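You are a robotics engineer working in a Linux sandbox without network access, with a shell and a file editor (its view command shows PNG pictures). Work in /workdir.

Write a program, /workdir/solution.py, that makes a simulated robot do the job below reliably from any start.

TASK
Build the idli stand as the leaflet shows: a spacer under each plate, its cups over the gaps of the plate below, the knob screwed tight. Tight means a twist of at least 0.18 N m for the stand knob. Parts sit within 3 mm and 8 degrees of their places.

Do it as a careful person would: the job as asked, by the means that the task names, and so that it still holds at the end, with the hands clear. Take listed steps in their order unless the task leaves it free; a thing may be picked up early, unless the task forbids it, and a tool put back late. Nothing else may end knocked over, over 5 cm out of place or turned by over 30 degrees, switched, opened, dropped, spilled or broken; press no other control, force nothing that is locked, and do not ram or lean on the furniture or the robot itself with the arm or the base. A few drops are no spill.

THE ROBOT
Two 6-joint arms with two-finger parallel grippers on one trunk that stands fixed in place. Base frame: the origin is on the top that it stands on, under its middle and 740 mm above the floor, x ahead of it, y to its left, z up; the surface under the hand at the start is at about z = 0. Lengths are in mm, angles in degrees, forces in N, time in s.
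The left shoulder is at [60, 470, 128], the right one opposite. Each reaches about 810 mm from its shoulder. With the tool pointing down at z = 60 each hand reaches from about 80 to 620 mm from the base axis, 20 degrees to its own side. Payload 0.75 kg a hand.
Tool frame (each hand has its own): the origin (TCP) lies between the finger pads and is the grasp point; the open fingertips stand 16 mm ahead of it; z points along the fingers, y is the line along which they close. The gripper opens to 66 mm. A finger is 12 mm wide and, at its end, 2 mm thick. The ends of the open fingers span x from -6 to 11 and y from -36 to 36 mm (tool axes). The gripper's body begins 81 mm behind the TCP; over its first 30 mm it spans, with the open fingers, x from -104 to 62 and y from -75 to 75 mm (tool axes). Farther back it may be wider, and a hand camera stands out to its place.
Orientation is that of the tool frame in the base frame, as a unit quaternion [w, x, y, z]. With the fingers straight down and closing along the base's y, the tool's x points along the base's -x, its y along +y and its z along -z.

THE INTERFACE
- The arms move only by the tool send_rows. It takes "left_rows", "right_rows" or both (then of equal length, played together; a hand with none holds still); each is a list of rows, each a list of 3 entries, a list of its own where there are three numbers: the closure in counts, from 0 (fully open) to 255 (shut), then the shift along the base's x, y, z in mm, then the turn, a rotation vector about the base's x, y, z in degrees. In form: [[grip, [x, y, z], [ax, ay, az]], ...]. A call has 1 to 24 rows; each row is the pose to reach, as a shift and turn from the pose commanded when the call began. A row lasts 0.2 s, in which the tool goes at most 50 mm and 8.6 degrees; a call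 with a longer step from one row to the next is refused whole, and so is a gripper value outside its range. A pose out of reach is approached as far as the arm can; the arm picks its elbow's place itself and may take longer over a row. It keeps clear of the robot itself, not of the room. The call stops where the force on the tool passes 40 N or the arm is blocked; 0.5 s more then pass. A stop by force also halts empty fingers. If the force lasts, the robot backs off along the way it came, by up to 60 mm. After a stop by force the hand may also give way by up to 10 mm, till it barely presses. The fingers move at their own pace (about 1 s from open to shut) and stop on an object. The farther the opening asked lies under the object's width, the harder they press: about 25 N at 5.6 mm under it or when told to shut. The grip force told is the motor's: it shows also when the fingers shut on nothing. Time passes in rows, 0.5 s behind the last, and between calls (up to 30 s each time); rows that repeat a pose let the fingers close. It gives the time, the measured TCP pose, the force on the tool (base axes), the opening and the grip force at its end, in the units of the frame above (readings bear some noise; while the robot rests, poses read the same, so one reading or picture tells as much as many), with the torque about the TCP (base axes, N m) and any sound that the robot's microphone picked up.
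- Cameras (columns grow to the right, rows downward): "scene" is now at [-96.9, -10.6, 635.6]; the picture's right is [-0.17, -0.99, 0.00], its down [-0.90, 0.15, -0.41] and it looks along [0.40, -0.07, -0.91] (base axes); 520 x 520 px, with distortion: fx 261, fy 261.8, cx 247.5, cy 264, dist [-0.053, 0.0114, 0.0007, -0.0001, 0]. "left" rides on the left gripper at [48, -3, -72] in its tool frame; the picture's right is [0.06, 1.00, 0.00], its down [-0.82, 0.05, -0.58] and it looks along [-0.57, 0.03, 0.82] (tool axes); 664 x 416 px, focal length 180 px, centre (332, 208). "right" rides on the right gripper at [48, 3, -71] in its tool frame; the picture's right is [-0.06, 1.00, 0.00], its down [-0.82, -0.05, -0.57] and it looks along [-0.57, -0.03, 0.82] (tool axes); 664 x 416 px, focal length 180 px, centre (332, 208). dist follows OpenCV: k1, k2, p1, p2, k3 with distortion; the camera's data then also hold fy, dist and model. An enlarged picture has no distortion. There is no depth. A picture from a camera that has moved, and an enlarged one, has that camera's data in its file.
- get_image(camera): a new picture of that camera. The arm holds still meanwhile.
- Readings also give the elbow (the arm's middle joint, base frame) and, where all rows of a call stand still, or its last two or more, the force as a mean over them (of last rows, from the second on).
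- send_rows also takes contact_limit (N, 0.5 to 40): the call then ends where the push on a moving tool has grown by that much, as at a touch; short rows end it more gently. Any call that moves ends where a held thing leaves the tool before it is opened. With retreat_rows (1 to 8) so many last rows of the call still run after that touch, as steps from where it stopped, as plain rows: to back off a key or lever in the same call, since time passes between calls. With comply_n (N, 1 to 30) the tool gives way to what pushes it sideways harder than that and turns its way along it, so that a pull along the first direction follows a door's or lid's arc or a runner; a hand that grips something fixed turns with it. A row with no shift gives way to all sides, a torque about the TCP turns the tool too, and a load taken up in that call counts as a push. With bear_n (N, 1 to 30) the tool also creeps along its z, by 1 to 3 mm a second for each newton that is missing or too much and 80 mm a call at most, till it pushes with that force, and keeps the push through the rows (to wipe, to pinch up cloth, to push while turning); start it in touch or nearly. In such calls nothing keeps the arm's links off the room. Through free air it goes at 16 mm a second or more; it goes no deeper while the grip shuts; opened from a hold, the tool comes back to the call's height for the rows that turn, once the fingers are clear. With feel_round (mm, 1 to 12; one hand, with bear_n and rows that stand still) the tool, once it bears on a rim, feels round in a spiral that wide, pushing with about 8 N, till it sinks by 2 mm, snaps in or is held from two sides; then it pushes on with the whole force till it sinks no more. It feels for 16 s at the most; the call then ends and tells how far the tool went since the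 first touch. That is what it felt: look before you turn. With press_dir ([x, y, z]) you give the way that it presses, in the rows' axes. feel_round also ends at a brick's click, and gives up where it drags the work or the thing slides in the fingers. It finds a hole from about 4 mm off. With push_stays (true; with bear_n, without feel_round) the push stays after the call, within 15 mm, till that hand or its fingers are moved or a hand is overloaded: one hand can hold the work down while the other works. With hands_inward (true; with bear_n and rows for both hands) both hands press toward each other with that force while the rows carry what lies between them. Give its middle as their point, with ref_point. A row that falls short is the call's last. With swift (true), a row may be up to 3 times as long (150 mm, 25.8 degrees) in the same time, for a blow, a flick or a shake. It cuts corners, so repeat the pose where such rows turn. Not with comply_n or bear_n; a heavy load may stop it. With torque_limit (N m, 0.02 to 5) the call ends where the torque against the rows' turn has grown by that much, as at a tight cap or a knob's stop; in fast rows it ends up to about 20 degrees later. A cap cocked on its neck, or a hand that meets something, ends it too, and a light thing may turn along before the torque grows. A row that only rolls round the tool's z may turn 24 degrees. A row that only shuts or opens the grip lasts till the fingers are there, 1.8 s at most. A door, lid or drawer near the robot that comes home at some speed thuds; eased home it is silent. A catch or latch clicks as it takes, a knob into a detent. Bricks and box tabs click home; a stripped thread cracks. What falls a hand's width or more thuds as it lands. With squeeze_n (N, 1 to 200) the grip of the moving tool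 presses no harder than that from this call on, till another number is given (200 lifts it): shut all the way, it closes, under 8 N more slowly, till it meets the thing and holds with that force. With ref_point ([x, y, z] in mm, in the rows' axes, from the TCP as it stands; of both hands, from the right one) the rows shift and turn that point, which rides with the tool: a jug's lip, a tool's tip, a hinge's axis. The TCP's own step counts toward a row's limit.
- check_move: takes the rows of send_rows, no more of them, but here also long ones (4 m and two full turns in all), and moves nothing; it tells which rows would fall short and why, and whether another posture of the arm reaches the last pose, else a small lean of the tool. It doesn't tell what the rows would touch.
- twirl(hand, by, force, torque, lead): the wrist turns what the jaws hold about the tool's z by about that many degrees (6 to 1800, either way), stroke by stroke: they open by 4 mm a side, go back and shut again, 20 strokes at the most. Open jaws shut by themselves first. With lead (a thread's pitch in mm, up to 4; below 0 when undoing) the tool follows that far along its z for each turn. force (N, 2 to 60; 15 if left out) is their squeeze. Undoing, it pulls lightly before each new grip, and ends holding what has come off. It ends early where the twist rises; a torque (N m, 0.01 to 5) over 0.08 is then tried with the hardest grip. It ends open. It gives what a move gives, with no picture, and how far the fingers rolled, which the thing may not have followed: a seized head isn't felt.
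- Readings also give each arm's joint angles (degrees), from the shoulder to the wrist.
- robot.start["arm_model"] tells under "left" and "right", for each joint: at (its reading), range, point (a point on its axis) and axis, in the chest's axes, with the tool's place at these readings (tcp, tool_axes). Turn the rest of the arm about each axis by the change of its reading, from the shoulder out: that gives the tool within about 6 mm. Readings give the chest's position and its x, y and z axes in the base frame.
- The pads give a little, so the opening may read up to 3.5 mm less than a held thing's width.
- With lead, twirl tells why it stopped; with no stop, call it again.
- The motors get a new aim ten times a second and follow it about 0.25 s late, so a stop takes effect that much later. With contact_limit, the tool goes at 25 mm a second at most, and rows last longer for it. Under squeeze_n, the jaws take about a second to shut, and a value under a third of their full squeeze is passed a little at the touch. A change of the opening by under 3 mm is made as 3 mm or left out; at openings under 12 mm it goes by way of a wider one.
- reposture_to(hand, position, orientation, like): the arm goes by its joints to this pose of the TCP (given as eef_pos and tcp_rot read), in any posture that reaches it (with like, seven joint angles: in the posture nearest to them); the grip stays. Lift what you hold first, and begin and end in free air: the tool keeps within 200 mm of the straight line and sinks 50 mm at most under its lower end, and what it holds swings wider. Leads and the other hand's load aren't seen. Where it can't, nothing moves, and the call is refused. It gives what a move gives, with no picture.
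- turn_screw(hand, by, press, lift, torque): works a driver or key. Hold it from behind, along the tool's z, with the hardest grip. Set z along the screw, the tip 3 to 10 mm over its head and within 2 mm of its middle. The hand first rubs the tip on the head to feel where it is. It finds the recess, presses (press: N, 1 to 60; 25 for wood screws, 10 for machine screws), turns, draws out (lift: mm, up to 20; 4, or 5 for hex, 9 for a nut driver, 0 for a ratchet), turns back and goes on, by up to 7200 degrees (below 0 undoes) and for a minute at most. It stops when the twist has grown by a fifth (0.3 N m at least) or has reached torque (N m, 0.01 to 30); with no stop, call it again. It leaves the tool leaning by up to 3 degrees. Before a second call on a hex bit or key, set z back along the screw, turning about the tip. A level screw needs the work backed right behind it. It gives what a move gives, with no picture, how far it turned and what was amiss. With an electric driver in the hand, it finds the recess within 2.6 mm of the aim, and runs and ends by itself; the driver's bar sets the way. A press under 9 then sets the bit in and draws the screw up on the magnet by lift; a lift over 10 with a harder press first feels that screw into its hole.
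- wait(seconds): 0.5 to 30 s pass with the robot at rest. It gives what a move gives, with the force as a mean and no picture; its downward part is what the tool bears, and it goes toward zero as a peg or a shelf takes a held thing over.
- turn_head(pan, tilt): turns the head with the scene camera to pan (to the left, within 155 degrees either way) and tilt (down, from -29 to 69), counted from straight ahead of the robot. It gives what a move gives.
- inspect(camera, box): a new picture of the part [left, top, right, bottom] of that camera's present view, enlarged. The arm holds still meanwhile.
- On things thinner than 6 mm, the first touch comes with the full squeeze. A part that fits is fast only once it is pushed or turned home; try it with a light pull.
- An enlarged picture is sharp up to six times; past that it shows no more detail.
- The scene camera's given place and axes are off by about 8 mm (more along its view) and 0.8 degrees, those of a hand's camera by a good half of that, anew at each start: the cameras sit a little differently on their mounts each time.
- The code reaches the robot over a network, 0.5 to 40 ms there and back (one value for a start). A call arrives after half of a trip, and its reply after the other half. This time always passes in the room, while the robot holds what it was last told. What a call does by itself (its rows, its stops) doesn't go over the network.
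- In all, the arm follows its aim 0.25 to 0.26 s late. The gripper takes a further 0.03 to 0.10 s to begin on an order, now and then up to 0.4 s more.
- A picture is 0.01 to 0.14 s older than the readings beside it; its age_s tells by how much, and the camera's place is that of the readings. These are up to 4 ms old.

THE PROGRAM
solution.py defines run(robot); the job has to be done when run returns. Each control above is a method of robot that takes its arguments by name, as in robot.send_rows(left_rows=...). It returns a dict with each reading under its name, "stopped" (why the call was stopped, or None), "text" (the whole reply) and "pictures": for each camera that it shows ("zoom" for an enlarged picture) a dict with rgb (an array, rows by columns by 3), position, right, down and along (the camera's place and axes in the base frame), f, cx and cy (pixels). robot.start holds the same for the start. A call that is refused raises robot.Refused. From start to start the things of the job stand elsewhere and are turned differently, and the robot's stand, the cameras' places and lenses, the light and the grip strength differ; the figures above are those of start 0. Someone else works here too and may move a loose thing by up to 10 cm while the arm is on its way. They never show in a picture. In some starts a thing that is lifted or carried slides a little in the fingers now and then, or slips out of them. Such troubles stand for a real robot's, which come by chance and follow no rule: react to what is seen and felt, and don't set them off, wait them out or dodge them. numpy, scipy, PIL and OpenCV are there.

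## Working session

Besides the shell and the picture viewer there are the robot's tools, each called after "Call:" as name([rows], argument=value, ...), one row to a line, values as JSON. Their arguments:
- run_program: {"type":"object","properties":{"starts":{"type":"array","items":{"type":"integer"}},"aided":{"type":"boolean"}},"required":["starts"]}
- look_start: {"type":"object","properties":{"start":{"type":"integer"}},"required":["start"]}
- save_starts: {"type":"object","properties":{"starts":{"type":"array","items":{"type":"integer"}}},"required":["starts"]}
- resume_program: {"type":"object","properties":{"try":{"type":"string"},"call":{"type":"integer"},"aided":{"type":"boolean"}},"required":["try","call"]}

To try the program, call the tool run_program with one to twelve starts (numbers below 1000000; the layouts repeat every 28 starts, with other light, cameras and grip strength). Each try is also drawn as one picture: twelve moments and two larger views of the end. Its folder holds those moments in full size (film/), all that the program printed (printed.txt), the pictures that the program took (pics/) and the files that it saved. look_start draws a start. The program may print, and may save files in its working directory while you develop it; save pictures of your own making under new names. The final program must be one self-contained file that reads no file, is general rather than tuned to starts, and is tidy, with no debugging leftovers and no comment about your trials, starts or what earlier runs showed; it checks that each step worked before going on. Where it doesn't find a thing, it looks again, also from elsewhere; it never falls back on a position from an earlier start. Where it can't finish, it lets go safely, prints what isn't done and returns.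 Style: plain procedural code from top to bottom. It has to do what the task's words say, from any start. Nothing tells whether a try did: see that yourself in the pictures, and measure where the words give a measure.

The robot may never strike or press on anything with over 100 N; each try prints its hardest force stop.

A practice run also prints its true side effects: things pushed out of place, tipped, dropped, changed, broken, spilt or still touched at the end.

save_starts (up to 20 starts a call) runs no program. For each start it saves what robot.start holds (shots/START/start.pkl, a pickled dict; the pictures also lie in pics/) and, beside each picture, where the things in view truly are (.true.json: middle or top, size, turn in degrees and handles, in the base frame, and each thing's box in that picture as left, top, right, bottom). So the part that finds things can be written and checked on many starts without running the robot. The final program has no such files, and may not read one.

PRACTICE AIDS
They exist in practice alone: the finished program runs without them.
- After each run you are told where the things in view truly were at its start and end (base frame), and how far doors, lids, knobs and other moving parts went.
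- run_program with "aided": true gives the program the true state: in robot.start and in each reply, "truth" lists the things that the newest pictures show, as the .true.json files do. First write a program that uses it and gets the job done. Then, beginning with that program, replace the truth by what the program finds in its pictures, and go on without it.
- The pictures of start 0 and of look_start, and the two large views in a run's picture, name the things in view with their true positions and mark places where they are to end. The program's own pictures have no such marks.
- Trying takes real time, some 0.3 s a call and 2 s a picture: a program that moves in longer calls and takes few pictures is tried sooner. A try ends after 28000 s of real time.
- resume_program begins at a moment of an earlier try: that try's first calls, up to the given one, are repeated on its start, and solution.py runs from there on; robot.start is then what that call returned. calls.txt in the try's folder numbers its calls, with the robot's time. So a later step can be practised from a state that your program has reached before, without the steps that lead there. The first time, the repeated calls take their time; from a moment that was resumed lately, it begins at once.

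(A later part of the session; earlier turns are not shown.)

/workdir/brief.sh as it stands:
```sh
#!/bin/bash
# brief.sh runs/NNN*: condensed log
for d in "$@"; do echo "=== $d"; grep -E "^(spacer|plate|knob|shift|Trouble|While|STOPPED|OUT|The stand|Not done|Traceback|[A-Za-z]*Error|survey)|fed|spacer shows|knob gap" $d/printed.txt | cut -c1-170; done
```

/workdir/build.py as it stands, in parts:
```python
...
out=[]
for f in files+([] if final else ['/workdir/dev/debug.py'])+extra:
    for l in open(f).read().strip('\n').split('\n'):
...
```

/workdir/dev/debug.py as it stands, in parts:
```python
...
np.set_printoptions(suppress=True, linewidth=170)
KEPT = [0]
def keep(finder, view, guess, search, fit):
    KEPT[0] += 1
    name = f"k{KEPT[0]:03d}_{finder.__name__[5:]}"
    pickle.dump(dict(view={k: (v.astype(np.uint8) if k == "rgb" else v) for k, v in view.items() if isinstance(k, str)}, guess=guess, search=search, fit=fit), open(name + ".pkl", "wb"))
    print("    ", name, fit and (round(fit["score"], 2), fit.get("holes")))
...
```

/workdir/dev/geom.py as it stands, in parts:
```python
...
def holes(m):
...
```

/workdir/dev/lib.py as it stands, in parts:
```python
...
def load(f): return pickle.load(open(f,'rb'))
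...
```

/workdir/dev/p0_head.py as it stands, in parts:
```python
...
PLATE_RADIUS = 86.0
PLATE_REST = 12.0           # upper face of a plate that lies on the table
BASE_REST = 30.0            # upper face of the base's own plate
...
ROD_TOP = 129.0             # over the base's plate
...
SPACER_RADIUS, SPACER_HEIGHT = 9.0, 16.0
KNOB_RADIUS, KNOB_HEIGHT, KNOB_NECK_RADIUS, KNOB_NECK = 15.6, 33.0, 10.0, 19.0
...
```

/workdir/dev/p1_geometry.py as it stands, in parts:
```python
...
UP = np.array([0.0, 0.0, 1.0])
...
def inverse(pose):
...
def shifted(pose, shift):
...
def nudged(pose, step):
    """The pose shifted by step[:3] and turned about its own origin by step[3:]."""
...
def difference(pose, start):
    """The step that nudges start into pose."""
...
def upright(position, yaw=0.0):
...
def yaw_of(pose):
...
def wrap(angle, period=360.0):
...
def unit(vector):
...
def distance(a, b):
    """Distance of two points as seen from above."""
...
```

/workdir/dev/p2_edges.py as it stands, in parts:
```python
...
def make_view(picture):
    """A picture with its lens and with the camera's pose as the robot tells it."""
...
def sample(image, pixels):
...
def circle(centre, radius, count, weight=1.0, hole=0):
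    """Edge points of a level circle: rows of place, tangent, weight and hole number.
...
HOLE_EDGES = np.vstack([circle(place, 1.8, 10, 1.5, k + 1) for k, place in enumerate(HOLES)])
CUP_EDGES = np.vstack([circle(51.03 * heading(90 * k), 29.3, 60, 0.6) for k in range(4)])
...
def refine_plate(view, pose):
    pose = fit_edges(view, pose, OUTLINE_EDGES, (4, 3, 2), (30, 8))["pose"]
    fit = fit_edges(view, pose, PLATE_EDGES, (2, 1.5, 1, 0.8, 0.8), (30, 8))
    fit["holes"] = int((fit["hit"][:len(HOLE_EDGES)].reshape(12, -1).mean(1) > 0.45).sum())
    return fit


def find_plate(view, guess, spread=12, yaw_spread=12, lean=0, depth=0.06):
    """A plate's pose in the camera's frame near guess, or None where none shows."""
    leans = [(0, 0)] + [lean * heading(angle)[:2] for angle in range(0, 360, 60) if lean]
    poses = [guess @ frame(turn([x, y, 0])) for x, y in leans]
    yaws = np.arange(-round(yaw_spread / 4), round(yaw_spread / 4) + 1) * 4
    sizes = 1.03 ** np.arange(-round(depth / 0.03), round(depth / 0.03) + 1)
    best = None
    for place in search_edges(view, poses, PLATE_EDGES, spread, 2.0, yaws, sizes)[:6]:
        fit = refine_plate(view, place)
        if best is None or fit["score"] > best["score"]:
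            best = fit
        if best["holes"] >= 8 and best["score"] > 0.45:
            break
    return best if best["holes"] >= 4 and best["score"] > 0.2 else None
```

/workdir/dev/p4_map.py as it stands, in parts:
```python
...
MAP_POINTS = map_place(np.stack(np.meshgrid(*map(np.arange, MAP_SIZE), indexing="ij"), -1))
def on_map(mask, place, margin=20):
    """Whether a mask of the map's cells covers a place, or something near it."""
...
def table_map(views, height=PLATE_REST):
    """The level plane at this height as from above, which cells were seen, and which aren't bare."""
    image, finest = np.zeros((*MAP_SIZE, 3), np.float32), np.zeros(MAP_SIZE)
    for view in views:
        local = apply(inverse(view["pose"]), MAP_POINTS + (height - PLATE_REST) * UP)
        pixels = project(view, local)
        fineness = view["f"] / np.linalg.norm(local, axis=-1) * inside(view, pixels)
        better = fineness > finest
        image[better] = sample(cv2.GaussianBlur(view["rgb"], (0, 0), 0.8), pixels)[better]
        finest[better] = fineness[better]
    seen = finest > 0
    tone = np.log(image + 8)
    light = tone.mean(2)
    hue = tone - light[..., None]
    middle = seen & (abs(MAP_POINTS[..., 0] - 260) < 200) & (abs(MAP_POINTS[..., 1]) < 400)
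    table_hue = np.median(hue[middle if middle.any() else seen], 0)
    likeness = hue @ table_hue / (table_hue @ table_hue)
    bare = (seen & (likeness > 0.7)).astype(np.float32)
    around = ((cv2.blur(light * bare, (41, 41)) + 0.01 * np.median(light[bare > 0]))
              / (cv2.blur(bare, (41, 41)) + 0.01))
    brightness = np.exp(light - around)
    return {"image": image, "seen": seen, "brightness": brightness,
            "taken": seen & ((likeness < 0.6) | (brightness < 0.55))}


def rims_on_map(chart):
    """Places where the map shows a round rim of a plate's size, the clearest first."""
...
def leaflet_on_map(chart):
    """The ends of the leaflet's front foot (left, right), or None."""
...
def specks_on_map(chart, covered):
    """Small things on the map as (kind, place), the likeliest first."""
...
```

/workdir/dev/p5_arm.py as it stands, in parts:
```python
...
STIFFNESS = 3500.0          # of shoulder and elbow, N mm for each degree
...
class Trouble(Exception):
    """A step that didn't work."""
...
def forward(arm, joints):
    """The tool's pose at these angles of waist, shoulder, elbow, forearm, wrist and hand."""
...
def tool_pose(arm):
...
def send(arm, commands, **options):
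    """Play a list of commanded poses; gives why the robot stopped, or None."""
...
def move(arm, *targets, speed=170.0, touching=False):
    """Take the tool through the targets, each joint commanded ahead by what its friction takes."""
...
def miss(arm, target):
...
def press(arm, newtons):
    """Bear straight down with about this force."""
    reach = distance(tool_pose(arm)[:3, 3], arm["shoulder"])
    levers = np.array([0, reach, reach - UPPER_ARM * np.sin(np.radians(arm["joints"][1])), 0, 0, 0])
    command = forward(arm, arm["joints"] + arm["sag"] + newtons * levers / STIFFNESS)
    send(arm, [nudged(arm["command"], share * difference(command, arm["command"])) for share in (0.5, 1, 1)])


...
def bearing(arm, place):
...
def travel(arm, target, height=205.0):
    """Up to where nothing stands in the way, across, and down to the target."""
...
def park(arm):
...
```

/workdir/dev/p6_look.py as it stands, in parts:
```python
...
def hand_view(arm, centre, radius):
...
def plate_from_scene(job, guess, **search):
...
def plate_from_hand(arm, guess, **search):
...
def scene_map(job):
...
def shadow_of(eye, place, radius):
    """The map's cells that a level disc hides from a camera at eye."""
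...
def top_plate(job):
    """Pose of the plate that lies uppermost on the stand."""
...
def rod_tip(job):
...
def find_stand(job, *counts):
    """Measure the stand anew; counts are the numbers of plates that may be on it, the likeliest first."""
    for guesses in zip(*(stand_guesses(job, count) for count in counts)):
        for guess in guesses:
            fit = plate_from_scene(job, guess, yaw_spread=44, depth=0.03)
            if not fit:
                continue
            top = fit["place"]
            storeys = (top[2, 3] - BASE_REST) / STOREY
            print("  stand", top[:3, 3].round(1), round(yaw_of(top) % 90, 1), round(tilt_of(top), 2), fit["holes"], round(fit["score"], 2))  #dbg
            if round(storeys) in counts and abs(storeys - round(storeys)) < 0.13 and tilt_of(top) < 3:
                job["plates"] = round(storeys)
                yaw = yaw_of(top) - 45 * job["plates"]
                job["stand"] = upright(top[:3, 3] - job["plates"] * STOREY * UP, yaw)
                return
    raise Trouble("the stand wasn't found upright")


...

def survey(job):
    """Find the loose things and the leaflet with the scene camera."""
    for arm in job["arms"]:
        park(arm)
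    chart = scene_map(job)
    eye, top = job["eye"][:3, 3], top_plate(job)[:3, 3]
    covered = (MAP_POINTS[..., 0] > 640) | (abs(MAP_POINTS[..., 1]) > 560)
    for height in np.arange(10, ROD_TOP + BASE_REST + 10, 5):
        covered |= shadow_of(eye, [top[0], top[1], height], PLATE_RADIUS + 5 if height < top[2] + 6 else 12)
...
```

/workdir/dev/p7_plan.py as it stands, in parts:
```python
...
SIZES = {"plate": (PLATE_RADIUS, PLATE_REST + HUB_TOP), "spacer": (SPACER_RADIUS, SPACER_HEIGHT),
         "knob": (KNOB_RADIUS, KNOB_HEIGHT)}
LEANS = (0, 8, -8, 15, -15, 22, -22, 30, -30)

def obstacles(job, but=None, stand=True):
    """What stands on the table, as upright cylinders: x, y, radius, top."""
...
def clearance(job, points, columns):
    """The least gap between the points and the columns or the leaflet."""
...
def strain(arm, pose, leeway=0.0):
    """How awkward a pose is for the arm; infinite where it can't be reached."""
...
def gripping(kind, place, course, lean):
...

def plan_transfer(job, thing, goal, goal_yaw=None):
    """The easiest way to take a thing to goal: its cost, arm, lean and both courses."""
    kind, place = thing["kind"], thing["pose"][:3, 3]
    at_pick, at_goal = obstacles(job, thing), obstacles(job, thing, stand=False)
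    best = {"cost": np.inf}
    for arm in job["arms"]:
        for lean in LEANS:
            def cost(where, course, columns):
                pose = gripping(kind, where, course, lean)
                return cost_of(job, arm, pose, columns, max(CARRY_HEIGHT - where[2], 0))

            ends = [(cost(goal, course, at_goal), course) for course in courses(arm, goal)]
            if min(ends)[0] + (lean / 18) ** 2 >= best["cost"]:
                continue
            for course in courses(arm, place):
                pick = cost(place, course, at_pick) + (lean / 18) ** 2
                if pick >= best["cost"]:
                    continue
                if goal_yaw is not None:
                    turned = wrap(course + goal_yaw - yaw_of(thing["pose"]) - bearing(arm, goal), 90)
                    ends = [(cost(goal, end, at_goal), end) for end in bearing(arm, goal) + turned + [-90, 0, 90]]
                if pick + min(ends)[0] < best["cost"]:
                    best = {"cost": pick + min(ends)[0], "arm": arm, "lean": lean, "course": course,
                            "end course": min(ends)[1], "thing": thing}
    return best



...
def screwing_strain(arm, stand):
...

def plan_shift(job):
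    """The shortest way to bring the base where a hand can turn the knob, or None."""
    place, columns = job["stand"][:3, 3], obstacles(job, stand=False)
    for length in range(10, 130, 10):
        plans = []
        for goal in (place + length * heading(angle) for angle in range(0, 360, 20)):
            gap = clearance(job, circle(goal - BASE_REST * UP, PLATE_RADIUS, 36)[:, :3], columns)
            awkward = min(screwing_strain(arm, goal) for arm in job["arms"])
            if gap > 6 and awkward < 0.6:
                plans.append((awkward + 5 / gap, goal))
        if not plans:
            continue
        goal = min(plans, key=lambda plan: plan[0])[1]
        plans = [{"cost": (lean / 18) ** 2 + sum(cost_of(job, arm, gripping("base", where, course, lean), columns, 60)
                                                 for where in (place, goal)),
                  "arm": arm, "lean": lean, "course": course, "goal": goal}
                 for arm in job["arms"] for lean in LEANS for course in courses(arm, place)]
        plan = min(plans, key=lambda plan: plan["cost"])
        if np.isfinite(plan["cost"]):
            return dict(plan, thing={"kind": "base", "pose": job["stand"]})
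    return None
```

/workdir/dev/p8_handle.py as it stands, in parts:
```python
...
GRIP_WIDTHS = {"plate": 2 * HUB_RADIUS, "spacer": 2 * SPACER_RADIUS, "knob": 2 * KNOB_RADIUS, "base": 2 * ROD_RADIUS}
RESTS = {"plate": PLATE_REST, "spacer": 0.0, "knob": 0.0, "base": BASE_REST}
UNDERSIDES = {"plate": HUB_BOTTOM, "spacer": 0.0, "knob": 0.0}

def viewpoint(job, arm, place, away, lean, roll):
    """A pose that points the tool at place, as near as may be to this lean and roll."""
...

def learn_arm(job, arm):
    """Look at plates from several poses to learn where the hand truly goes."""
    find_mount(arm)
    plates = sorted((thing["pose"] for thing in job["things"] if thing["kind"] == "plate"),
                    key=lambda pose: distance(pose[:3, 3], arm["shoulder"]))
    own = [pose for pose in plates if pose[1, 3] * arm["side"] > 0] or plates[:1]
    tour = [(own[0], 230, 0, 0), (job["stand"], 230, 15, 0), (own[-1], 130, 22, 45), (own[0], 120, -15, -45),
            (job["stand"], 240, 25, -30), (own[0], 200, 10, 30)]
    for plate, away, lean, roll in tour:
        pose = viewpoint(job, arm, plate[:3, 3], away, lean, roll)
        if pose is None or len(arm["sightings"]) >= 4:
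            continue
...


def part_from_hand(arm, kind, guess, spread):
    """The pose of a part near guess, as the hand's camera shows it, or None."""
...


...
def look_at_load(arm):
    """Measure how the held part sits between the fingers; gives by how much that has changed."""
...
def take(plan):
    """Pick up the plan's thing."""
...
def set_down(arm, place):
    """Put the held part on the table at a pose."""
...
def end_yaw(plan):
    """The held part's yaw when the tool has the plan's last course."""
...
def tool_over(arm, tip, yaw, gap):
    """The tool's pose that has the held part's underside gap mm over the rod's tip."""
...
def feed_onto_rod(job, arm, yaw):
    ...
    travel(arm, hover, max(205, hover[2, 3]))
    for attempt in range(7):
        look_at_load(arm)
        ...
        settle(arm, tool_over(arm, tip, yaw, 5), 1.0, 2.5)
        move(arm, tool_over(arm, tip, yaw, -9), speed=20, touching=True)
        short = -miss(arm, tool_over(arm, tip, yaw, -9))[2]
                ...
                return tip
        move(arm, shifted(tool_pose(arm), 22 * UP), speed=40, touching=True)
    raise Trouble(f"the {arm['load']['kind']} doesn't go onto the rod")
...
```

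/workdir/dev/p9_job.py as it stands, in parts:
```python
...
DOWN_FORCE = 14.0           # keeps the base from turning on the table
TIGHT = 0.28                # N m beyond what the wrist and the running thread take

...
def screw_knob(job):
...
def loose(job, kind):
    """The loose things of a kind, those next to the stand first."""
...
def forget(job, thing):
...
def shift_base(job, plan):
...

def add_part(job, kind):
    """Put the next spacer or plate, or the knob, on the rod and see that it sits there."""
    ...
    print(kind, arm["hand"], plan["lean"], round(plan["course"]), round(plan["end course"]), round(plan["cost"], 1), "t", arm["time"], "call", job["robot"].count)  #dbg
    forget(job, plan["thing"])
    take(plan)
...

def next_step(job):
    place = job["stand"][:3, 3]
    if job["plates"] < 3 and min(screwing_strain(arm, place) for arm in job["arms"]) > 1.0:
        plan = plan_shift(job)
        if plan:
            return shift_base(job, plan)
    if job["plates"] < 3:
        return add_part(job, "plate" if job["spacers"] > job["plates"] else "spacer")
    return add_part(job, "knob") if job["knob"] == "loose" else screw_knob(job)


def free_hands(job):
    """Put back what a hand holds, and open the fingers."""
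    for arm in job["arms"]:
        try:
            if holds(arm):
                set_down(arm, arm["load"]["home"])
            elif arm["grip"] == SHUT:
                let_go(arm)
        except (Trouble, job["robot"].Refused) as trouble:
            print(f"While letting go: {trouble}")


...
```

View /tmp/a.png

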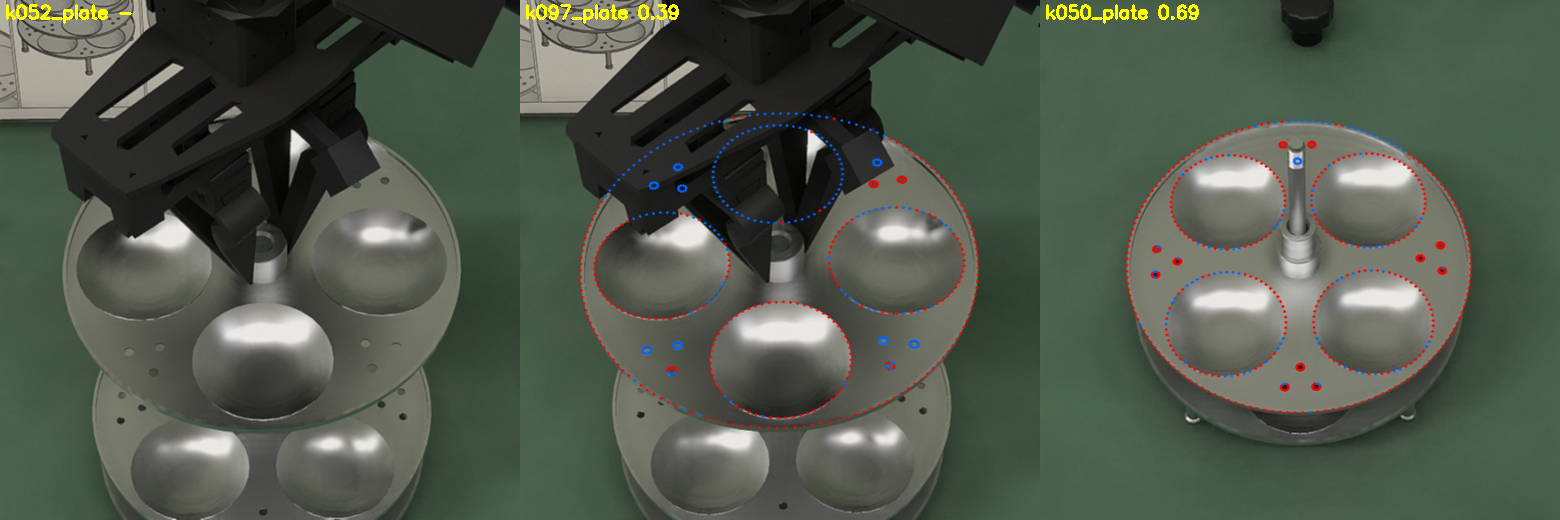

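```bash
cd /workdir && grep -B7 "STOPPED" runs/020_start0/printed.txt runs/020_start4/printed.txt | cut -c1-200; sed -n 188,200p runs/020_start0/calls.txt; sed -n 52,66p runs/020_start4/calls.txt; cat dev/lib.py; cat > /tmp/st.py <<'E'
exec(open('/workdir/dev/lib.py').read())
import glob
rows=[]
for f in sorted(glob.glob('/workdir/runs/020*/k*_plate.pkl')):
    d=pickle.load(open(f,'rb')); fit=d['fit']
    if fit: rows.append((fit['hit'][120:360].mean(),fit['hit'][360:].mean(),fit['holes'],fit['score'],f[-30:]))
    else: print('none',f,d['search'])
rows.sort(); 
for r in rows[:12]: print(np.round(r[:4],2),r[4])
print(np.percentile([r[0] for r in rows],[5,25,50,75]))
E
python3 /tmp/st.py
```

```text
runs/020_start0/printed.txt-  spacer shows [0.3  0.3  0.43 0.44 0.26]
runs/020_start0/printed.txt-CHECKPOINT c188 call 188
runs/020_start0/printed.txt-plate right 0 37 54 0.1 t 121.0 call 188
runs/020_start0/printed.txt-     k073_plate (0.65, 10)
runs/020_start0/printed.txt-  saw plate [-0.09 -0.13 -0.75] 0.27
runs/020_start0/printed.txt-     k074_plate (0.55, 8)
runs/020_start0/printed.txt-  saw plate [-0.24  0.08  0.05] 0.29
runs/020_start0/printed.txt:STOPPED stopped in row 5 (right hand): the held thing left the tool; the commanded pose is now the measured one
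--
runs/020_start4/printed.txt-  calib right [-0.1 -0.   0.1  2.   2.2 -1.2 20.8  3.  -0.4 -0.1  0.1 -0. ] [-0.41  0.13  0.31  0.04 -0.01  0.09]
runs/020_start4/printed.txt-CHECKPOINT c54 call 54
runs/020_start4/printed.txt-shift right -15 34 [ 28. -10.   0.] 1.2
runs/020_start4/printed.txt-     k024_plate (0.85, 12)
runs/020_start4/printed.txt-  saw base [-0.62 -0.22  0.48] 0.01
runs/020_start4/printed.txt-     k025_plate (0.81, 12)
runs/020_start4/printed.txt-  saw base [0.43 0.2  0.16] 0.12
runs/020_start4/printed.txt:STOPPED stopped in row 4 (right hand): the held thing left the tool; the commanded pose is now the measured one
188 219.3 s inspect
189 223.2 s send_rows
190 223.2 s inspect
191 224.5 s send_rows
192 224.5 s inspect
193 225.8 s send_rows
194 226.7 s send_rows
195 228.3 s send_rows
196 229.9 s send_rows
197 231.2 s send_rows
198 233.5 s send_rows
199 236.5 s send_rows
200 236.5 s inspect
52 49.9 s inspect
53 50.4 s inspect
54 54.2 s send_rows
55 58.5 s send_rows
56 58.5 s inspect
57 59.8 s send_rows
58 59.8 s inspect
59 61.0 s send_rows
60 61.9 s send_rows
61 63.6 s send_rows
62 65.2 s send_rows
63 66.5 s send_rows
64 67.9 s send_rows
65 69.0 s send_rows
66 72.9 s send_rows
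import glob,pickle,json,time,sys,os
for _f in sorted(glob.glob('/workdir/dev/p[0-9]*_*.py')): exec(compile(open(_f).read(),_f,'exec'))
np.set_printoptions(precision=2,suppress=True,linewidth=170)
def load(f): return pickle.load(open(f,'rb'))
def getpic(f):
    if f.endswith('pkl'): return load(f)['pic']
    p=json.load(open(f[:-3]+'json')); p['rgb']=cv2.imread(f)[...,::-1].copy(); return p
def draw(view,items,k=1):
    im=cv2.resize(view['rgb'][...,::-1].astype(np.uint8),None,fx=k,fy=k,interpolation=cv2.INTER_CUBIC)
    for pose,edges,hit in items:
        for i,u in enumerate(project(view,apply(pose,edges[:,:3]))):
            if abs(u).max()<5000: cv2.circle(im,tuple(np.round((u*k+(k-1)/2)*16).astype(int)),12,(0,0,255) if hit is None or hit[i]>.4 else (255,100,0),-1,cv2.LINE_AA,4)
    return im
def grid(ims,cols,out,scale=1):
    h=max(i.shape[0] for i in ims); w=max(i.shape[1] for i in ims); M=np.zeros(((len(ims)+cols-1)//cols*h,cols*w,3),np.uint8)
    for k,i in enumerate(ims): r,c=divmod(k,cols); M[r*h:r*h+i.shape[0],c*w:c*w+i.shape[1]]=i
    cv2.imwrite(out,cv2.resize(M,None,fx=scale,fy=scale,interpolation=cv2.INTER_AREA))
none /workdir/runs/020_start0/k032_plate.pkl {'spread': 7}
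none /workdir/runs/020_start0/k057_plate.pkl {'spread': 5}
none /workdir/runs/020_start0/k060_plate.pkl {'spread': 5}
none /workdir/runs/020_start1/k067_plate.pkl {'spread': 5}
none /workdir/runs/020_start4/k026_plate.pkl {'yaw_spread': 44, 'depth': 0.03}
none /workdir/runs/020_start5/k052_plate.pkl {'spread': 8, 'yaw_spread': 4, 'depth': 0.03}
none /workdir/runs/020_start5/k061_plate.pkl {'spread': 8, 'yaw_spread': 4, 'depth': 0.03}
none /workdir/runs/020_start5/k070_plate.pkl {'spread': 8, 'yaw_spread': 4, 'depth': 0.03}
none /workdir/runs/020_start5/k079_plate.pkl {'spread': 8, 'yaw_spread': 4, 'depth': 0.03}
none /workdir/runs/020_start5/k088_plate.pkl {'spread': 8, 'yaw_spread': 4, 'depth': 0.03}
[0.35 0.39 7.   0.43] runs/020_start2/k027_plate.pkl
[0.38 0.26 5.   0.36] runs/020_start5/k110_plate.pkl
[ 0.39  0.5  12.    0.64] runs/020_start0/k021_plate.pkl
[ 0.39  0.49 12.    0.64] runs/020_start4/k031_plate.pkl
[ 0.4   0.45 12.    0.64] runs/020_start0/k007_plate.pkl
[0.4  0.27 7.   0.43] runs/020_start3/k068_plate.pkl
[ 0.4   0.45 12.    0.64] runs/020_start0/k035_plate.pkl
[ 0.4   0.49 12.    0.65] runs/020_start4/k007_plate.pkl
[0.4  0.38 4.   0.35] runs/020_start1/k070_plate.pkl
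[0.4  0.28 8.   0.47] runs/020_start3/k040_plate.pkl
[0.4  0.57 7.   0.47] runs/020_start4/k047_plate.pkl
[0.4  0.36 5.   0.38] runs/020_start2/k033_plate.pkl
[0.42 0.49 0.58 0.63]
```

```bash
cd /workdir && grep -A3 -E "k057|k060" runs/020_start0/printed.txt; grep -A3 k067 runs/020_start1/printed.txt;  grep -B1 -A3 k026 runs/020_start4/printed.txt; grep -h "  held" runs/020*/printed.txt | tr -d '[]' | awk '{m=0; for(i=4;i<=9;i++){v=$i<0?-$i:$i; if(v>m)m=v}; if(m>1.7)print}'; python3 show.py /tmp/a.png 3 0.8 runs/020_start0/k05[678]*.pkl runs/020_start0/k06[01]*.pkl runs/020_start4/k026*.pkl
```

```text
     k057_plate None
     k058_plate (0.39, 5)
  held plate 20.2 [-0.07  0.06 -6.65 -0.12 -0.25  0.93]
     k059_plate (0.56, 7)
--
     k060_plate None
     k061_plate (0.38, 4)
  held plate 20.2 [ 0.01 -0.04 -0.06 -0.05 -0.01  0.01]
  down [ 0.58  1.45 -6.21  0.21  0.17  0.04]
     k067_plate None
     k068_plate (0.37, 5)
  held plate 19.9 [ 0.09 -0.1  -0.03  0.07  0.12 -0.01]
     k069_plate (0.49, 6)
CHECKPOINT t65 call 65
     k026_plate None
     k027_plate (0.8, 12)
  stand [183.6 -71.3  29.7] 1.4 0.06 12 0.8
     k028_spacer None
  held plate 20.2 -0.81  0.51  0.85  0.2  -0.23  5.71
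  held plate 20.2 -0.03  0.02 -4.97  0.   -0.01  0.06
  held plate 20.2  0.01 -0.3   0.68 -0.61  0.31  3.17
  held plate 20.2 -0.07  0.06 -6.65 -0.12 -0.25  0.93
  held spacer 15.8 -0.38 -0.47 -2.54  0.12  0.3   0.  
  held plate 19.9  0.58 -0.19  1.3  -0.03  0.03  3.43
  held plate 19.9 -0.8  -0.41  0.62  0.13  0.55 -7.43
  held spacer 16.3  0.51 -0.35  1.92 -0.14  0.18  0.  
  held plate 19.9  1.21  0.26  1.65  0.51 -0.56 -4.66
  held spacer 16.8 -0.54  1.88  0.91  0.07 -0.21 -0.  
  held spacer 15.9  0.74  0.36  1.98 -0.04 -0.52 -0.  
  held plate 20.1  1.9   1.06  2.3   0.46 -0.67 -0.17
  held spacer 16.1 0.06 0.51 0.   1.95 0.06 0.01
  held plate 20.0  0.82 -0.84  1.15 -0.13 -0.42  2.22
  held plate 21.2  0.6   0.67  2.13 -0.24  0.05  0.03
  held spacer 16.7  0.42 -0.14  2.72  0.02 -0.52  0.  
  held knob 30.2  1.72 -1.16  3.08 -0.02 -0.37  0.  
```

View /tmp/a.png

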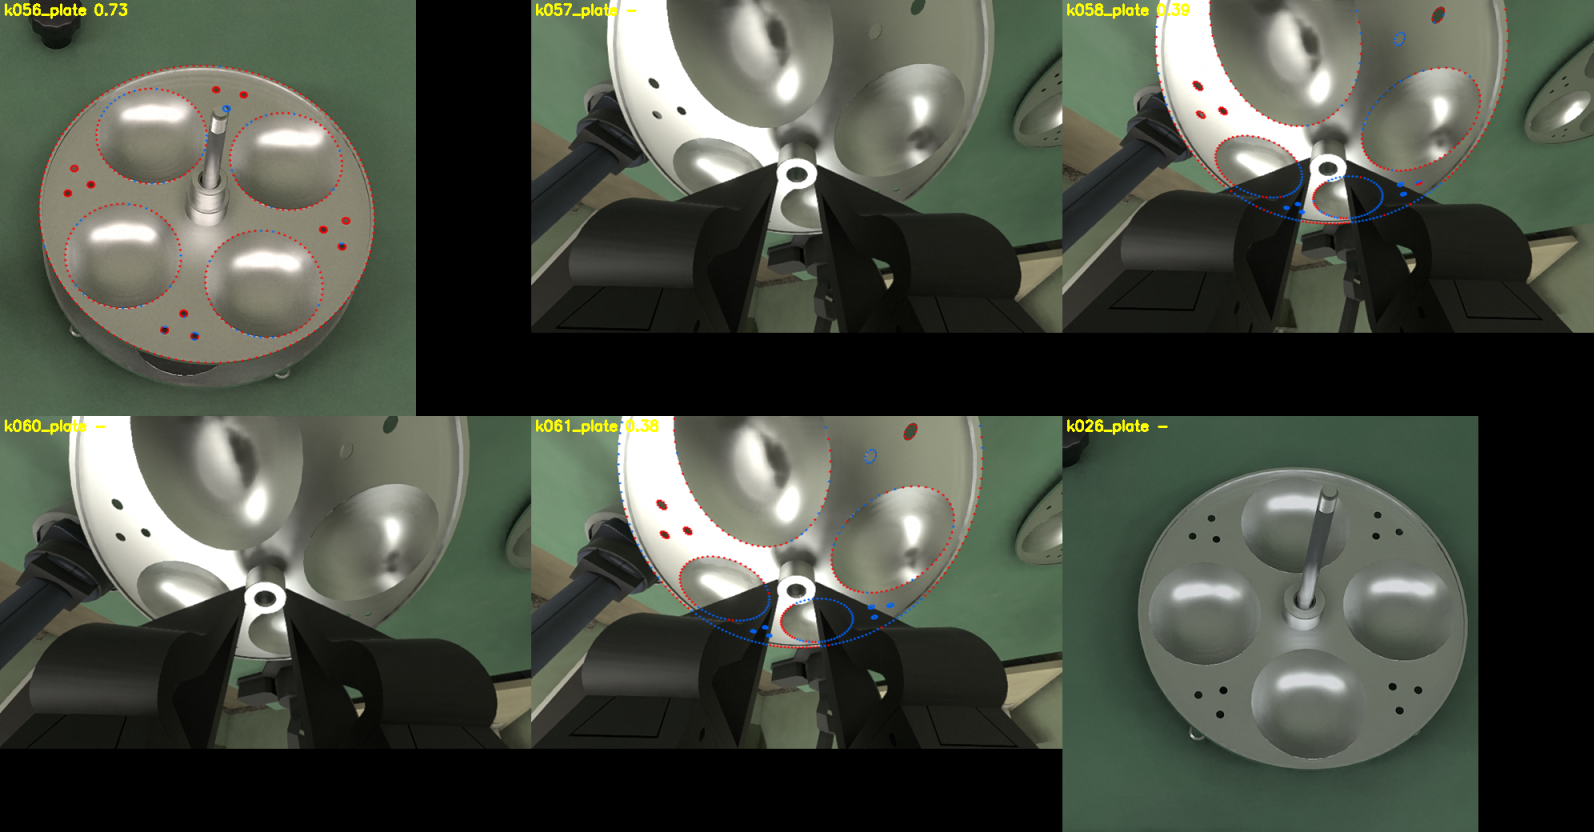

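```bash
cd /workdir && python3 - <<'E'
def sub(f,a,b):
    s=open(f).read(); assert s.count(a)==1,(f,a); open(f,'w').write(s.replace(a,b))
sub('dev/p2_edges.py','''    fit["holes"] = int((fit["hit"][:len(HOLE_EDGES)].reshape(12, -1).mean(1) > 0.45).sum())
''','''    holes, cups, _ = np.split(fit["hit"], np.cumsum([len(HOLE_EDGES), len(CUP_EDGES)]))
    fit["holes"], fit["cups"] = int((holes.reshape(12, -1).mean(1) > 0.45).sum()), cups.mean()
''')
sub('dev/p2_edges.py','''    return best if best["holes"] >= 4 and best["score"] > 0.2 else None''','''    return best if best["cups"] + 0.02 * best["holes"] > THR else None''')
E
cat > /tmp/st.py <<'E'
exec(open('/workdir/dev/lib.py').read())
THR=-1
import random
random.seed(1)
fs=sorted(glob.glob('/workdir/runs/020*/k*_plate.pkl'))
for f in fs:
    d=pickle.load(open(f,'rb'))
    if d['fit']: continue
    v=d['view']; v['rgb']=v['rgb'].astype(np.float32)
    r=find_plate(v,inverse(v['pose'])@d['guess'],**d['search']); print('none',f[-28:],round(r['cups'],2),r['holes'],round(r['score'],2),difference(v['pose']@r['pose'],d['guess']).round(1))
out=[]
for f in random.sample(fs,70):
    d=pickle.load(open(f,'rb'))
    if not d['fit']: continue
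    v=d['view']; v['rgb']=v['rgb'].astype(np.float32); true=v['pose']@d['fit']['pose']
    for step in ([0,0,0,0,0,25],[0,0,0,0,0,45],[22,10,0,0,0,0],[0,0,-18,0,0,0],[0,0,-34,0,0,45],[0,0,0,0,0,14]):
        r=find_plate(v,inverse(v['pose'])@nudged(true,np.array(step,float)),spread=8,yaw_spread=4,depth=0.03)
        e=difference(v['pose']@r['pose'],true); e[5]=wrap(e[5],90)
        if abs(e).max()>1.5: out.append((r['cups']+.02*r['holes'],r['cups'],r['holes'],r['score'],f[-28:],e.round(1)))
out.sort(key=lambda r:-r[0])
for r in out[:12]: print(np.round(r[:4],2),r[4],r[5])
print(len(out))
E
python3 /tmp/st.py
```

```text
none ns/020_start0/k032_plate.pkl 0.12 0 0.05 [-8.6  3.6 -7.7  0.6  1.  13. ]
none ns/020_start0/k057_plate.pkl 0.54 3 0.36 [ 0.  -0.  -6.7  0.1 -0.3  0.8]
none ns/020_start0/k060_plate.pkl 0.53 3 0.36 [ 0.1 -0.1 -0.   0.2  0.  -0.1]
none ns/020_start1/k067_plate.pkl 0.4 3 0.32 [ 0.1  0.  -0.1 -0.1  0.2  0.1]
none ns/020_start4/k026_plate.pkl 0.26 3 0.26 [ 14.  -17.5 -16.2   0.8  -2.    1.9]
none ns/020_start5/k052_plate.pkl 0.5 2 0.37 [ 0.3 -0.   0.3  0.1  0.2 -0.1]
none ns/020_start5/k061_plate.pkl 0.47 2 0.36 [ 0.4 -0.3  0.2  0.3  0.2  0. ]
none ns/020_start5/k070_plate.pkl 0.52 2 0.36 [ 0.1 -0.2  0.6  0.2  0.2 -0. ]
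none ns/020_start5/k079_plate.pkl 0.48 3 0.36 [ 0.5 -0.   0.1  0.3  0.  -0. ]
none ns/020_start5/k088_plate.pkl 0.5 3 0.36 [ 0.5  0.2  0.3  0.1 -0.   0. ]
[0.46 0.4  3.   0.28] ns/020_start5/k043_plate.pkl [ 0.2 -0.2 -2.2 -1.3  2.2 -0.2]
[0.37 0.37 0.   0.17] ns/020_start5/k065_plate.pkl [ 7.7  1.8  0.6 -0.1  0.6  8.8]
[0.37 0.31 3.   0.32] ns/020_start4/k012_plate.pkl [-0.2 -0.1 -1.6  1.   0.9 -0.2]
[0.34 0.32 1.   0.2 ] ns/020_start2/k034_plate.pkl [-4.1 -0.3 -1.2  0.3 -1.1  6.4]
[0.33 0.25 4.   0.38] ns/020_start3/k037_plate.pkl [ 0.2 -0.  -0.3 -0.  -0.1 12. ]
[0.33 0.33 0.   0.15] ns/020_start1/k048_plate.pkl [-4.6  6.6 -0.3 -1.  -0.   9. ]
[0.33 0.33 0.   0.15] ns/020_start3/k068_plate.pkl [-7.9 -2.7  2.4  1.3  0.7  9.4]
[0.33 0.33 0.   0.15] ns/020_start1/k083_plate.pkl [-7.1  4.2 -0.2 -1.  -0.5  9.3]
[0.33 0.33 0.   0.15] ns/020_start2/k021_plate.pkl [-27.5  23.1  -2.1  -0.5  -0.   44. ]
[0.32 0.26 3.   0.25] ns/020_start2/k045_plate.pkl [ -0.3   0.5 -36.3   1.3   1.8 -44.8]
[0.32 0.24 4.   0.34] ns/020_start2/k034_plate.pkl [ 0.3 -0.1 -0.3  0.   0.1 12. ]
[0.31 0.27 2.   0.21] ns/020_start0/k014_plate.pkl [-0.5  0.1 -6.6 -2.7  4.5 -0. ]
369
```

```bash
cd /workdir && python3 - <<'E'
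def sub(f,a,b):
    s=open(f).read(); assert s.count(a)==1,(f,a); open(f,'w').write(s.replace(a,b))
def cut(f,a,b,new):
    s=open(f).read(); i=s.index(a); j=s.index(b,i) if b else len(s); open(f,'w').write(s[:i]+new+s[j:])
sub('dev/p2_edges.py','''    return best if best["cups"] + 0.02 * best["holes"] > THR else None''','''    best = max(best, refine_plate(view, best["pose"]), key=lambda fit: fit["score"])
    return best if best["cups"] + 0.02 * best["holes"] > 0.42 else None''')
sub('dev/p4_map.py','''    middle = seen & (abs(MAP_POINTS[..., 0] - 260) < 200) & (abs(MAP_POINTS[..., 1]) < 400)
    table_hue = np.median(hue[middle if middle.any() else seen], 0)
''','''    middle = seen & (abs(MAP_POINTS[..., 0] - 300) < 280) & (abs(MAP_POINTS[..., 1]) < 400)
    hues = hue[middle if middle.any() else seen]
    colourful = np.linalg.norm(hues, axis=1)
    table_hue = np.median(hues[colourful >= np.percentile(colourful, 35)], 0)
''')
cut('dev/p6_look.py','def survey(job):',None,'''def missing(job, kind):
    """How many loose things of a kind are yet to be found."""
    wanted = {"plate": 3 - job["plates"], "spacer": 3 - job["spacers"], "knob": int(job["knob"] == "loose")}
    return wanted[kind] - sum(thing["kind"] == kind for thing in job["things"])


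def is_new(job, kind, place):
    apart = 100 if kind == "plate" else 22
    return missing(job, kind) > 0 and all(
        distance(place, thing["pose"][:3, 3]) > apart for thing in job["things"] if thing["kind"] == kind)


def spot_things(job, chart, eye, look_at_plate):
    """Note the loose things on a map that was taken from eye; gives the cells that are hidden."""
    top = top_plate(job)[:3, 3]
    hidden = (MAP_POINTS[..., 0] > 680) | (abs(MAP_POINTS[..., 1]) > 560)
    for height in np.arange(10, ROD_TOP + BASE_REST + 10, 5):
        hidden |= shadow_of(eye, [top[0], top[1], height], PLATE_RADIUS + 5 if height < top[2] + 6 else 12)
    for place in rims_on_map(chart):
        if distance(place, top) > 120 and is_new(job, "plate", place):
            fit = look_at_plate(upright(place), yaw_spread=44, depth=0.03)
            if fit:
                job["things"].append({"kind": "plate", "pose": fit["place"]})
    for thing in job["things"]:
        if thing["kind"] == "plate":
            hidden |= shadow_of(eye, thing["pose"][:3, 3], PLATE_RADIUS + 5)
    for kind, place in specks_on_map(chart, hidden):
        height = SPACER_HEIGHT if kind == "spacer" else 0.65 * KNOB_HEIGHT
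        place = eye + (place - eye) * (eye[2] - height) / (eye[2] - place[2])
        if is_new(job, kind, place):
            job["things"].append({"kind": kind, "pose": upright([place[0], place[1], 0])})
    return hidden


def survey(job):
    """Find the loose things and the leaflet with the scene camera."""
    chart, eye = scene_map(job), job["eye"][:3, 3]
    earlier, job["things"] = job["things"], []
    hidden = spot_things(job, chart, eye, lambda guess, **search: plate_from_scene(job, guess, **search))
    for thing in earlier:
        place = thing["pose"][:3, 3]
        if thing["kind"] != "plate" and on_map(hidden, place) and is_new(job, thing["kind"], place):
            job["things"].append(thing)
    foot = leaflet_on_map(chart)
    if foot is not None and "leaflet" not in job:
        job["leaflet"] = eye + (foot - eye) * eye[2] / (eye[2] - PLATE_REST)
    print("survey", [(t["kind"][0], t["pose"][:2, 3].round().tolist()) for t in job["things"]], job.get("leaflet", np.zeros((2, 3)))[:, :2].round().tolist())  #dbg
''')
# planner
sub('dev/p7_plan.py','def plan_transfer(job, thing, goal, goal_yaw=None):','def plan_transfer(job, thing, goal, goal_yaw=None, onto_rod=True):')
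sub('dev/p7_plan.py','obstacles(job, thing, stand=False)','obstacles(job, thing, stand=not onto_rod)')
sub('dev/p7_plan.py','''"end course": min(ends)[1], "thing": thing}
    return best
''','''"end course": min(ends)[1], "thing": thing, "goal": goal}
    return best if np.isfinite(best["cost"]) else None


def plan_feed(job, thing):
    yaw = yaw_of(top_plate(job)) + 45 if thing["kind"] == "plate" else None
    return plan_transfer(job, thing, rod_tip(job), yaw)


def room_at(job, place, radius, columns):
    """The gap round a thing of this radius that is put on the table at place."""
    return clearance(job, np.array([[place[0], place[1], 0.0]]), columns) - radius


def plan_relay(job, thing):
    """A way to take a thing to a free spot from which it can be taken to the rod, or None."""
    kind, columns = thing["kind"], obstacles(job, thing)

    def awkward(spot):
        return sum(min(9, *(strain(arm, gripping(kind, spot, bearing(arm, spot), lean)) + lean / 30
                            for lean in (0, 15, 30))) for arm in job["arms"])

    spots = [np.array([x, y, RESTS[kind]]) for x in range(190, 520, 40) for y in range(-320, 321, 40)]
    spots = [spot for spot in spots if room_at(job, spot, SIZES[kind][0], columns) > (15 if kind == "plate" else 50)]
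    for spot in sorted(spots, key=awkward)[:25]:
        plan = plan_transfer(job, thing, spot, onto_rod=False)
        if plan:
            moved = {"kind": kind, "pose": upright(spot, yaw_of(thing["pose"]) + plan["end course"] - plan["course"])}
            if plan_feed(dict(job, things=[other for other in job["things"] if other is not thing]), moved):
                return plan
    return None
''')
sub('dev/p7_plan.py','''def plan_shift(job):
    """The shortest way to bring the base where a hand can turn the knob, or None."""''','''def plan_shift(job, room):
    """The shortest way to bring the base where a hand can turn the knob, with room round it; or None."""''')
sub('dev/p7_plan.py','''clearance(job, circle(goal - BASE_REST * UP, PLATE_RADIUS, 36)[:, :3], columns)''','''room_at(job, goal, PLATE_RADIUS, columns)''')
sub('dev/p7_plan.py','gap > 6 and awkward','gap > room and awkward')
sub('dev/p7_plan.py','''LEANS = (0,''','''RESTS = {"plate": PLATE_REST, "spacer": 0.0, "knob": 0.0, "base": BASE_REST}
LEANS = (0,''')
sub('dev/p8_handle.py','''RESTS = {"plate": PLATE_REST, "spacer": 0.0, "knob": 0.0, "base": BASE_REST}
''','')
sub('dev/p8_handle.py','''def part_from_hand(''','''def look_elsewhere(job):
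    """Look for missing things with the hands' cameras: behind the stand, then all over the table."""
    stand = job["stand"][:3, 3] * [1, 1, 0]
    behind = stand + 140 * unit((stand - job["eye"][:3, 3]) * [1, 1, 0])
    for arm in sorted(job["arms"], key=lambda arm: distance(arm["shoulder"], behind)):
        for place in [behind] + [np.array([x, y * arm["side"], 0]) for x, y in ((430, 300), (260, 130), (110, 220))]:
            wanted = any(missing(job, kind) > 0 for kind in SIZES)
            pose = viewpoint(job, arm, place, 250, 0, 0) if wanted else None
            if pose is not None:
                travel(arm, pose, 235)
                view = hand_view(arm, place, 200)
                keep(find_knob, view, np.eye(4), {}, None)  #dbg
                spot_things(job, table_map([view]), view["pose"][:3, 3],
                            lambda guess, **search: plate_from_hand(arm, guess, **search))
                print("elsewhere", arm["hand"], place.round(), [(t["kind"][0], t["pose"][:2, 3].round().tolist()) for t in job["things"]])  #dbg
        park(arm)


def part_from_hand(''')
sub('dev/p8_handle.py','''        if not fit:
            raise Trouble("the held plate doesn't show")
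''','''        if not fit:
            return rod_tip(job)
''')
cut('dev/p8_handle.py','''        move(arm, tool_over(arm, tip, yaw, -9), speed=20''','''        move(arm, shifted(tool_pose(arm), 22 * UP)''','''        for depth in (9, 15):
            move(arm, tool_over(arm, tip, yaw, -depth), speed=20, touching=True)
            sunk = miss(arm, tool_over(arm, tip, yaw, 0))[2]
            print("  fed", depth, miss(arm, tool_over(arm, tip, yaw, 0)).round(2))  #dbg
            if not 1.5 < sunk < enough + 1:
                break
        if sunk > enough:
            change = look_at_load(arm)
            if sunk - change[2] > enough - 1 and np.hypot(*change[3:5]) < 5:
                return tip
''')
sub('dev/p8_handle.py','''    for attempt in range(7):''','''    enough = 3.5 if arm["load"]["kind"] == "knob" else 5.0
    for attempt in range(7):''')
sub('dev/p5_arm.py','''    command = forward(arm, arm["joints"] + arm["sag"] + newtons * levers / STIFFNESS)
    send(arm, [nudged(arm["command"], share * difference(command, arm["command"])) for share in (0.5, 1, 1)])
''','''    for _ in range(2):
        command = forward(arm, arm["joints"] + arm["sag"] + newtons * levers / STIFFNESS)
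        send(arm, [nudged(arm["command"], share * difference(command, arm["command"])) for share in (0.5, 1, 1)])
        if abs(newtons - arm["push"]) < 2.5:
            break
        arm["sag"] = arm["sag"] + np.clip(newtons - arm["push"], -5, 5) * levers / STIFFNESS
''')
f='dev/p9_job.py'
sub(f,'TIGHT = 0.28','TIGHT = 0.30')
cut(f,'def add_part(job, kind):','''    forget(job, plan["thing"])''','''def relay(job, plan):
    """Move a part to where it can be taken to the rod."""
    arm, kind = plan["arm"], plan["thing"]["kind"]
    print("relay", kind, arm["hand"], plan["lean"], round(plan["course"]), round(plan["end course"]), plan["goal"], round(plan["cost"], 1))  #dbg
    forget(job, plan["thing"])
    take(plan)
    look_at_load(arm)
    pose = upright(plan["goal"], end_yaw(plan))
    set_down(arm, pose)
    job["things"].append({"kind": kind, "pose": pose})
    park(arm)


def add_part(job, plan):
    """Put the next spacer or plate, or the knob, on the rod and see that it sits there."""
    arm, kind = plan["arm"], plan["thing"]["kind"]
    print(kind, arm["hand"], plan["lean"], round(plan["course"]), round(plan["end course"]), round(plan["cost"], 1), "t", arm["time"], "call", job["robot"].count)  #dbg
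''')
sub(f,'''            learn_arm(job, arm)
''','''            learn_arm(job, arm)
    look_elsewhere(job)
''')
cut(f,'def next_step(job):','def free_hands','''def next_step(job):
    if job["knob"] == "on":
        return screw_knob(job)
    if job["plates"] < 3 and min(screwing_strain(arm, job["stand"][:3, 3]) for arm in job["arms"]) > 1.0:
        plan = plan_shift(job, 6)
        if plan:
            return shift_base(job, plan)
    kind = "knob" if job["plates"] == 3 else "plate" if job["spacers"] > job["plates"] else "spacer"
    for planner, act in ((plan_feed, add_part), (plan_relay, relay)):
        for thing in loose(job, kind):
            plan = planner(job, thing)
            if plan:
                return act(job, plan)
    place = job["stand"][:3, 3]
    crowded = any(distance(thing["pose"][:3, 3], place) < PLATE_RADIUS + 50 for thing in loose(job, kind))
    plan = plan_shift(job, 45) if crowded and job["plates"] < 3 else None
    if not plan:
        raise Trouble(f"no {kind} was found within reach")
    return shift_base(job, plan)


''')
sub('dev/debug.py','KEPT = [0]','''KEPT = [0]
import builtins
def print(*a):
    with open("log.txt", "a") as f: builtins.print(*a, file=f)
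    if str(a[0]).startswith(("Trouble", "The stand", "Not done", "While", "relay", "shift")): builtins.print(*[str(x)[:110] for x in a])''')
E
sed -i 's#\$d/printed.txt#$d/log.txt#; s#|survey)#|survey|relay|elsewhere)#' brief.sh; python3 build.py; cat > /tmp/sv.py <<'E'
exec(open('/workdir/dev/lib.py').read())
import types
# check the map's table colour on all saved scene pictures
for s in range(14):
    st=load(f'/workdir/shots/{s}/start.pkl'); v=make_view(st['pictures']['scene']); v['pose']=v['told']
    c=table_map([v]); print(s, round(c['taken'][c['seen']].mean(),3), end='; ')
E
python3 /tmp/sv.py
```

```text
1612 lines
0 0.34; 1 0.451; 2 0.44; 3 0.4; 4 0.481; 5 0.39; 6 0.423; 7 0.371; 8 0.481; 9 0.428; 10 0.445; 11 0.339; 12 0.468; 13 0.392; 
```

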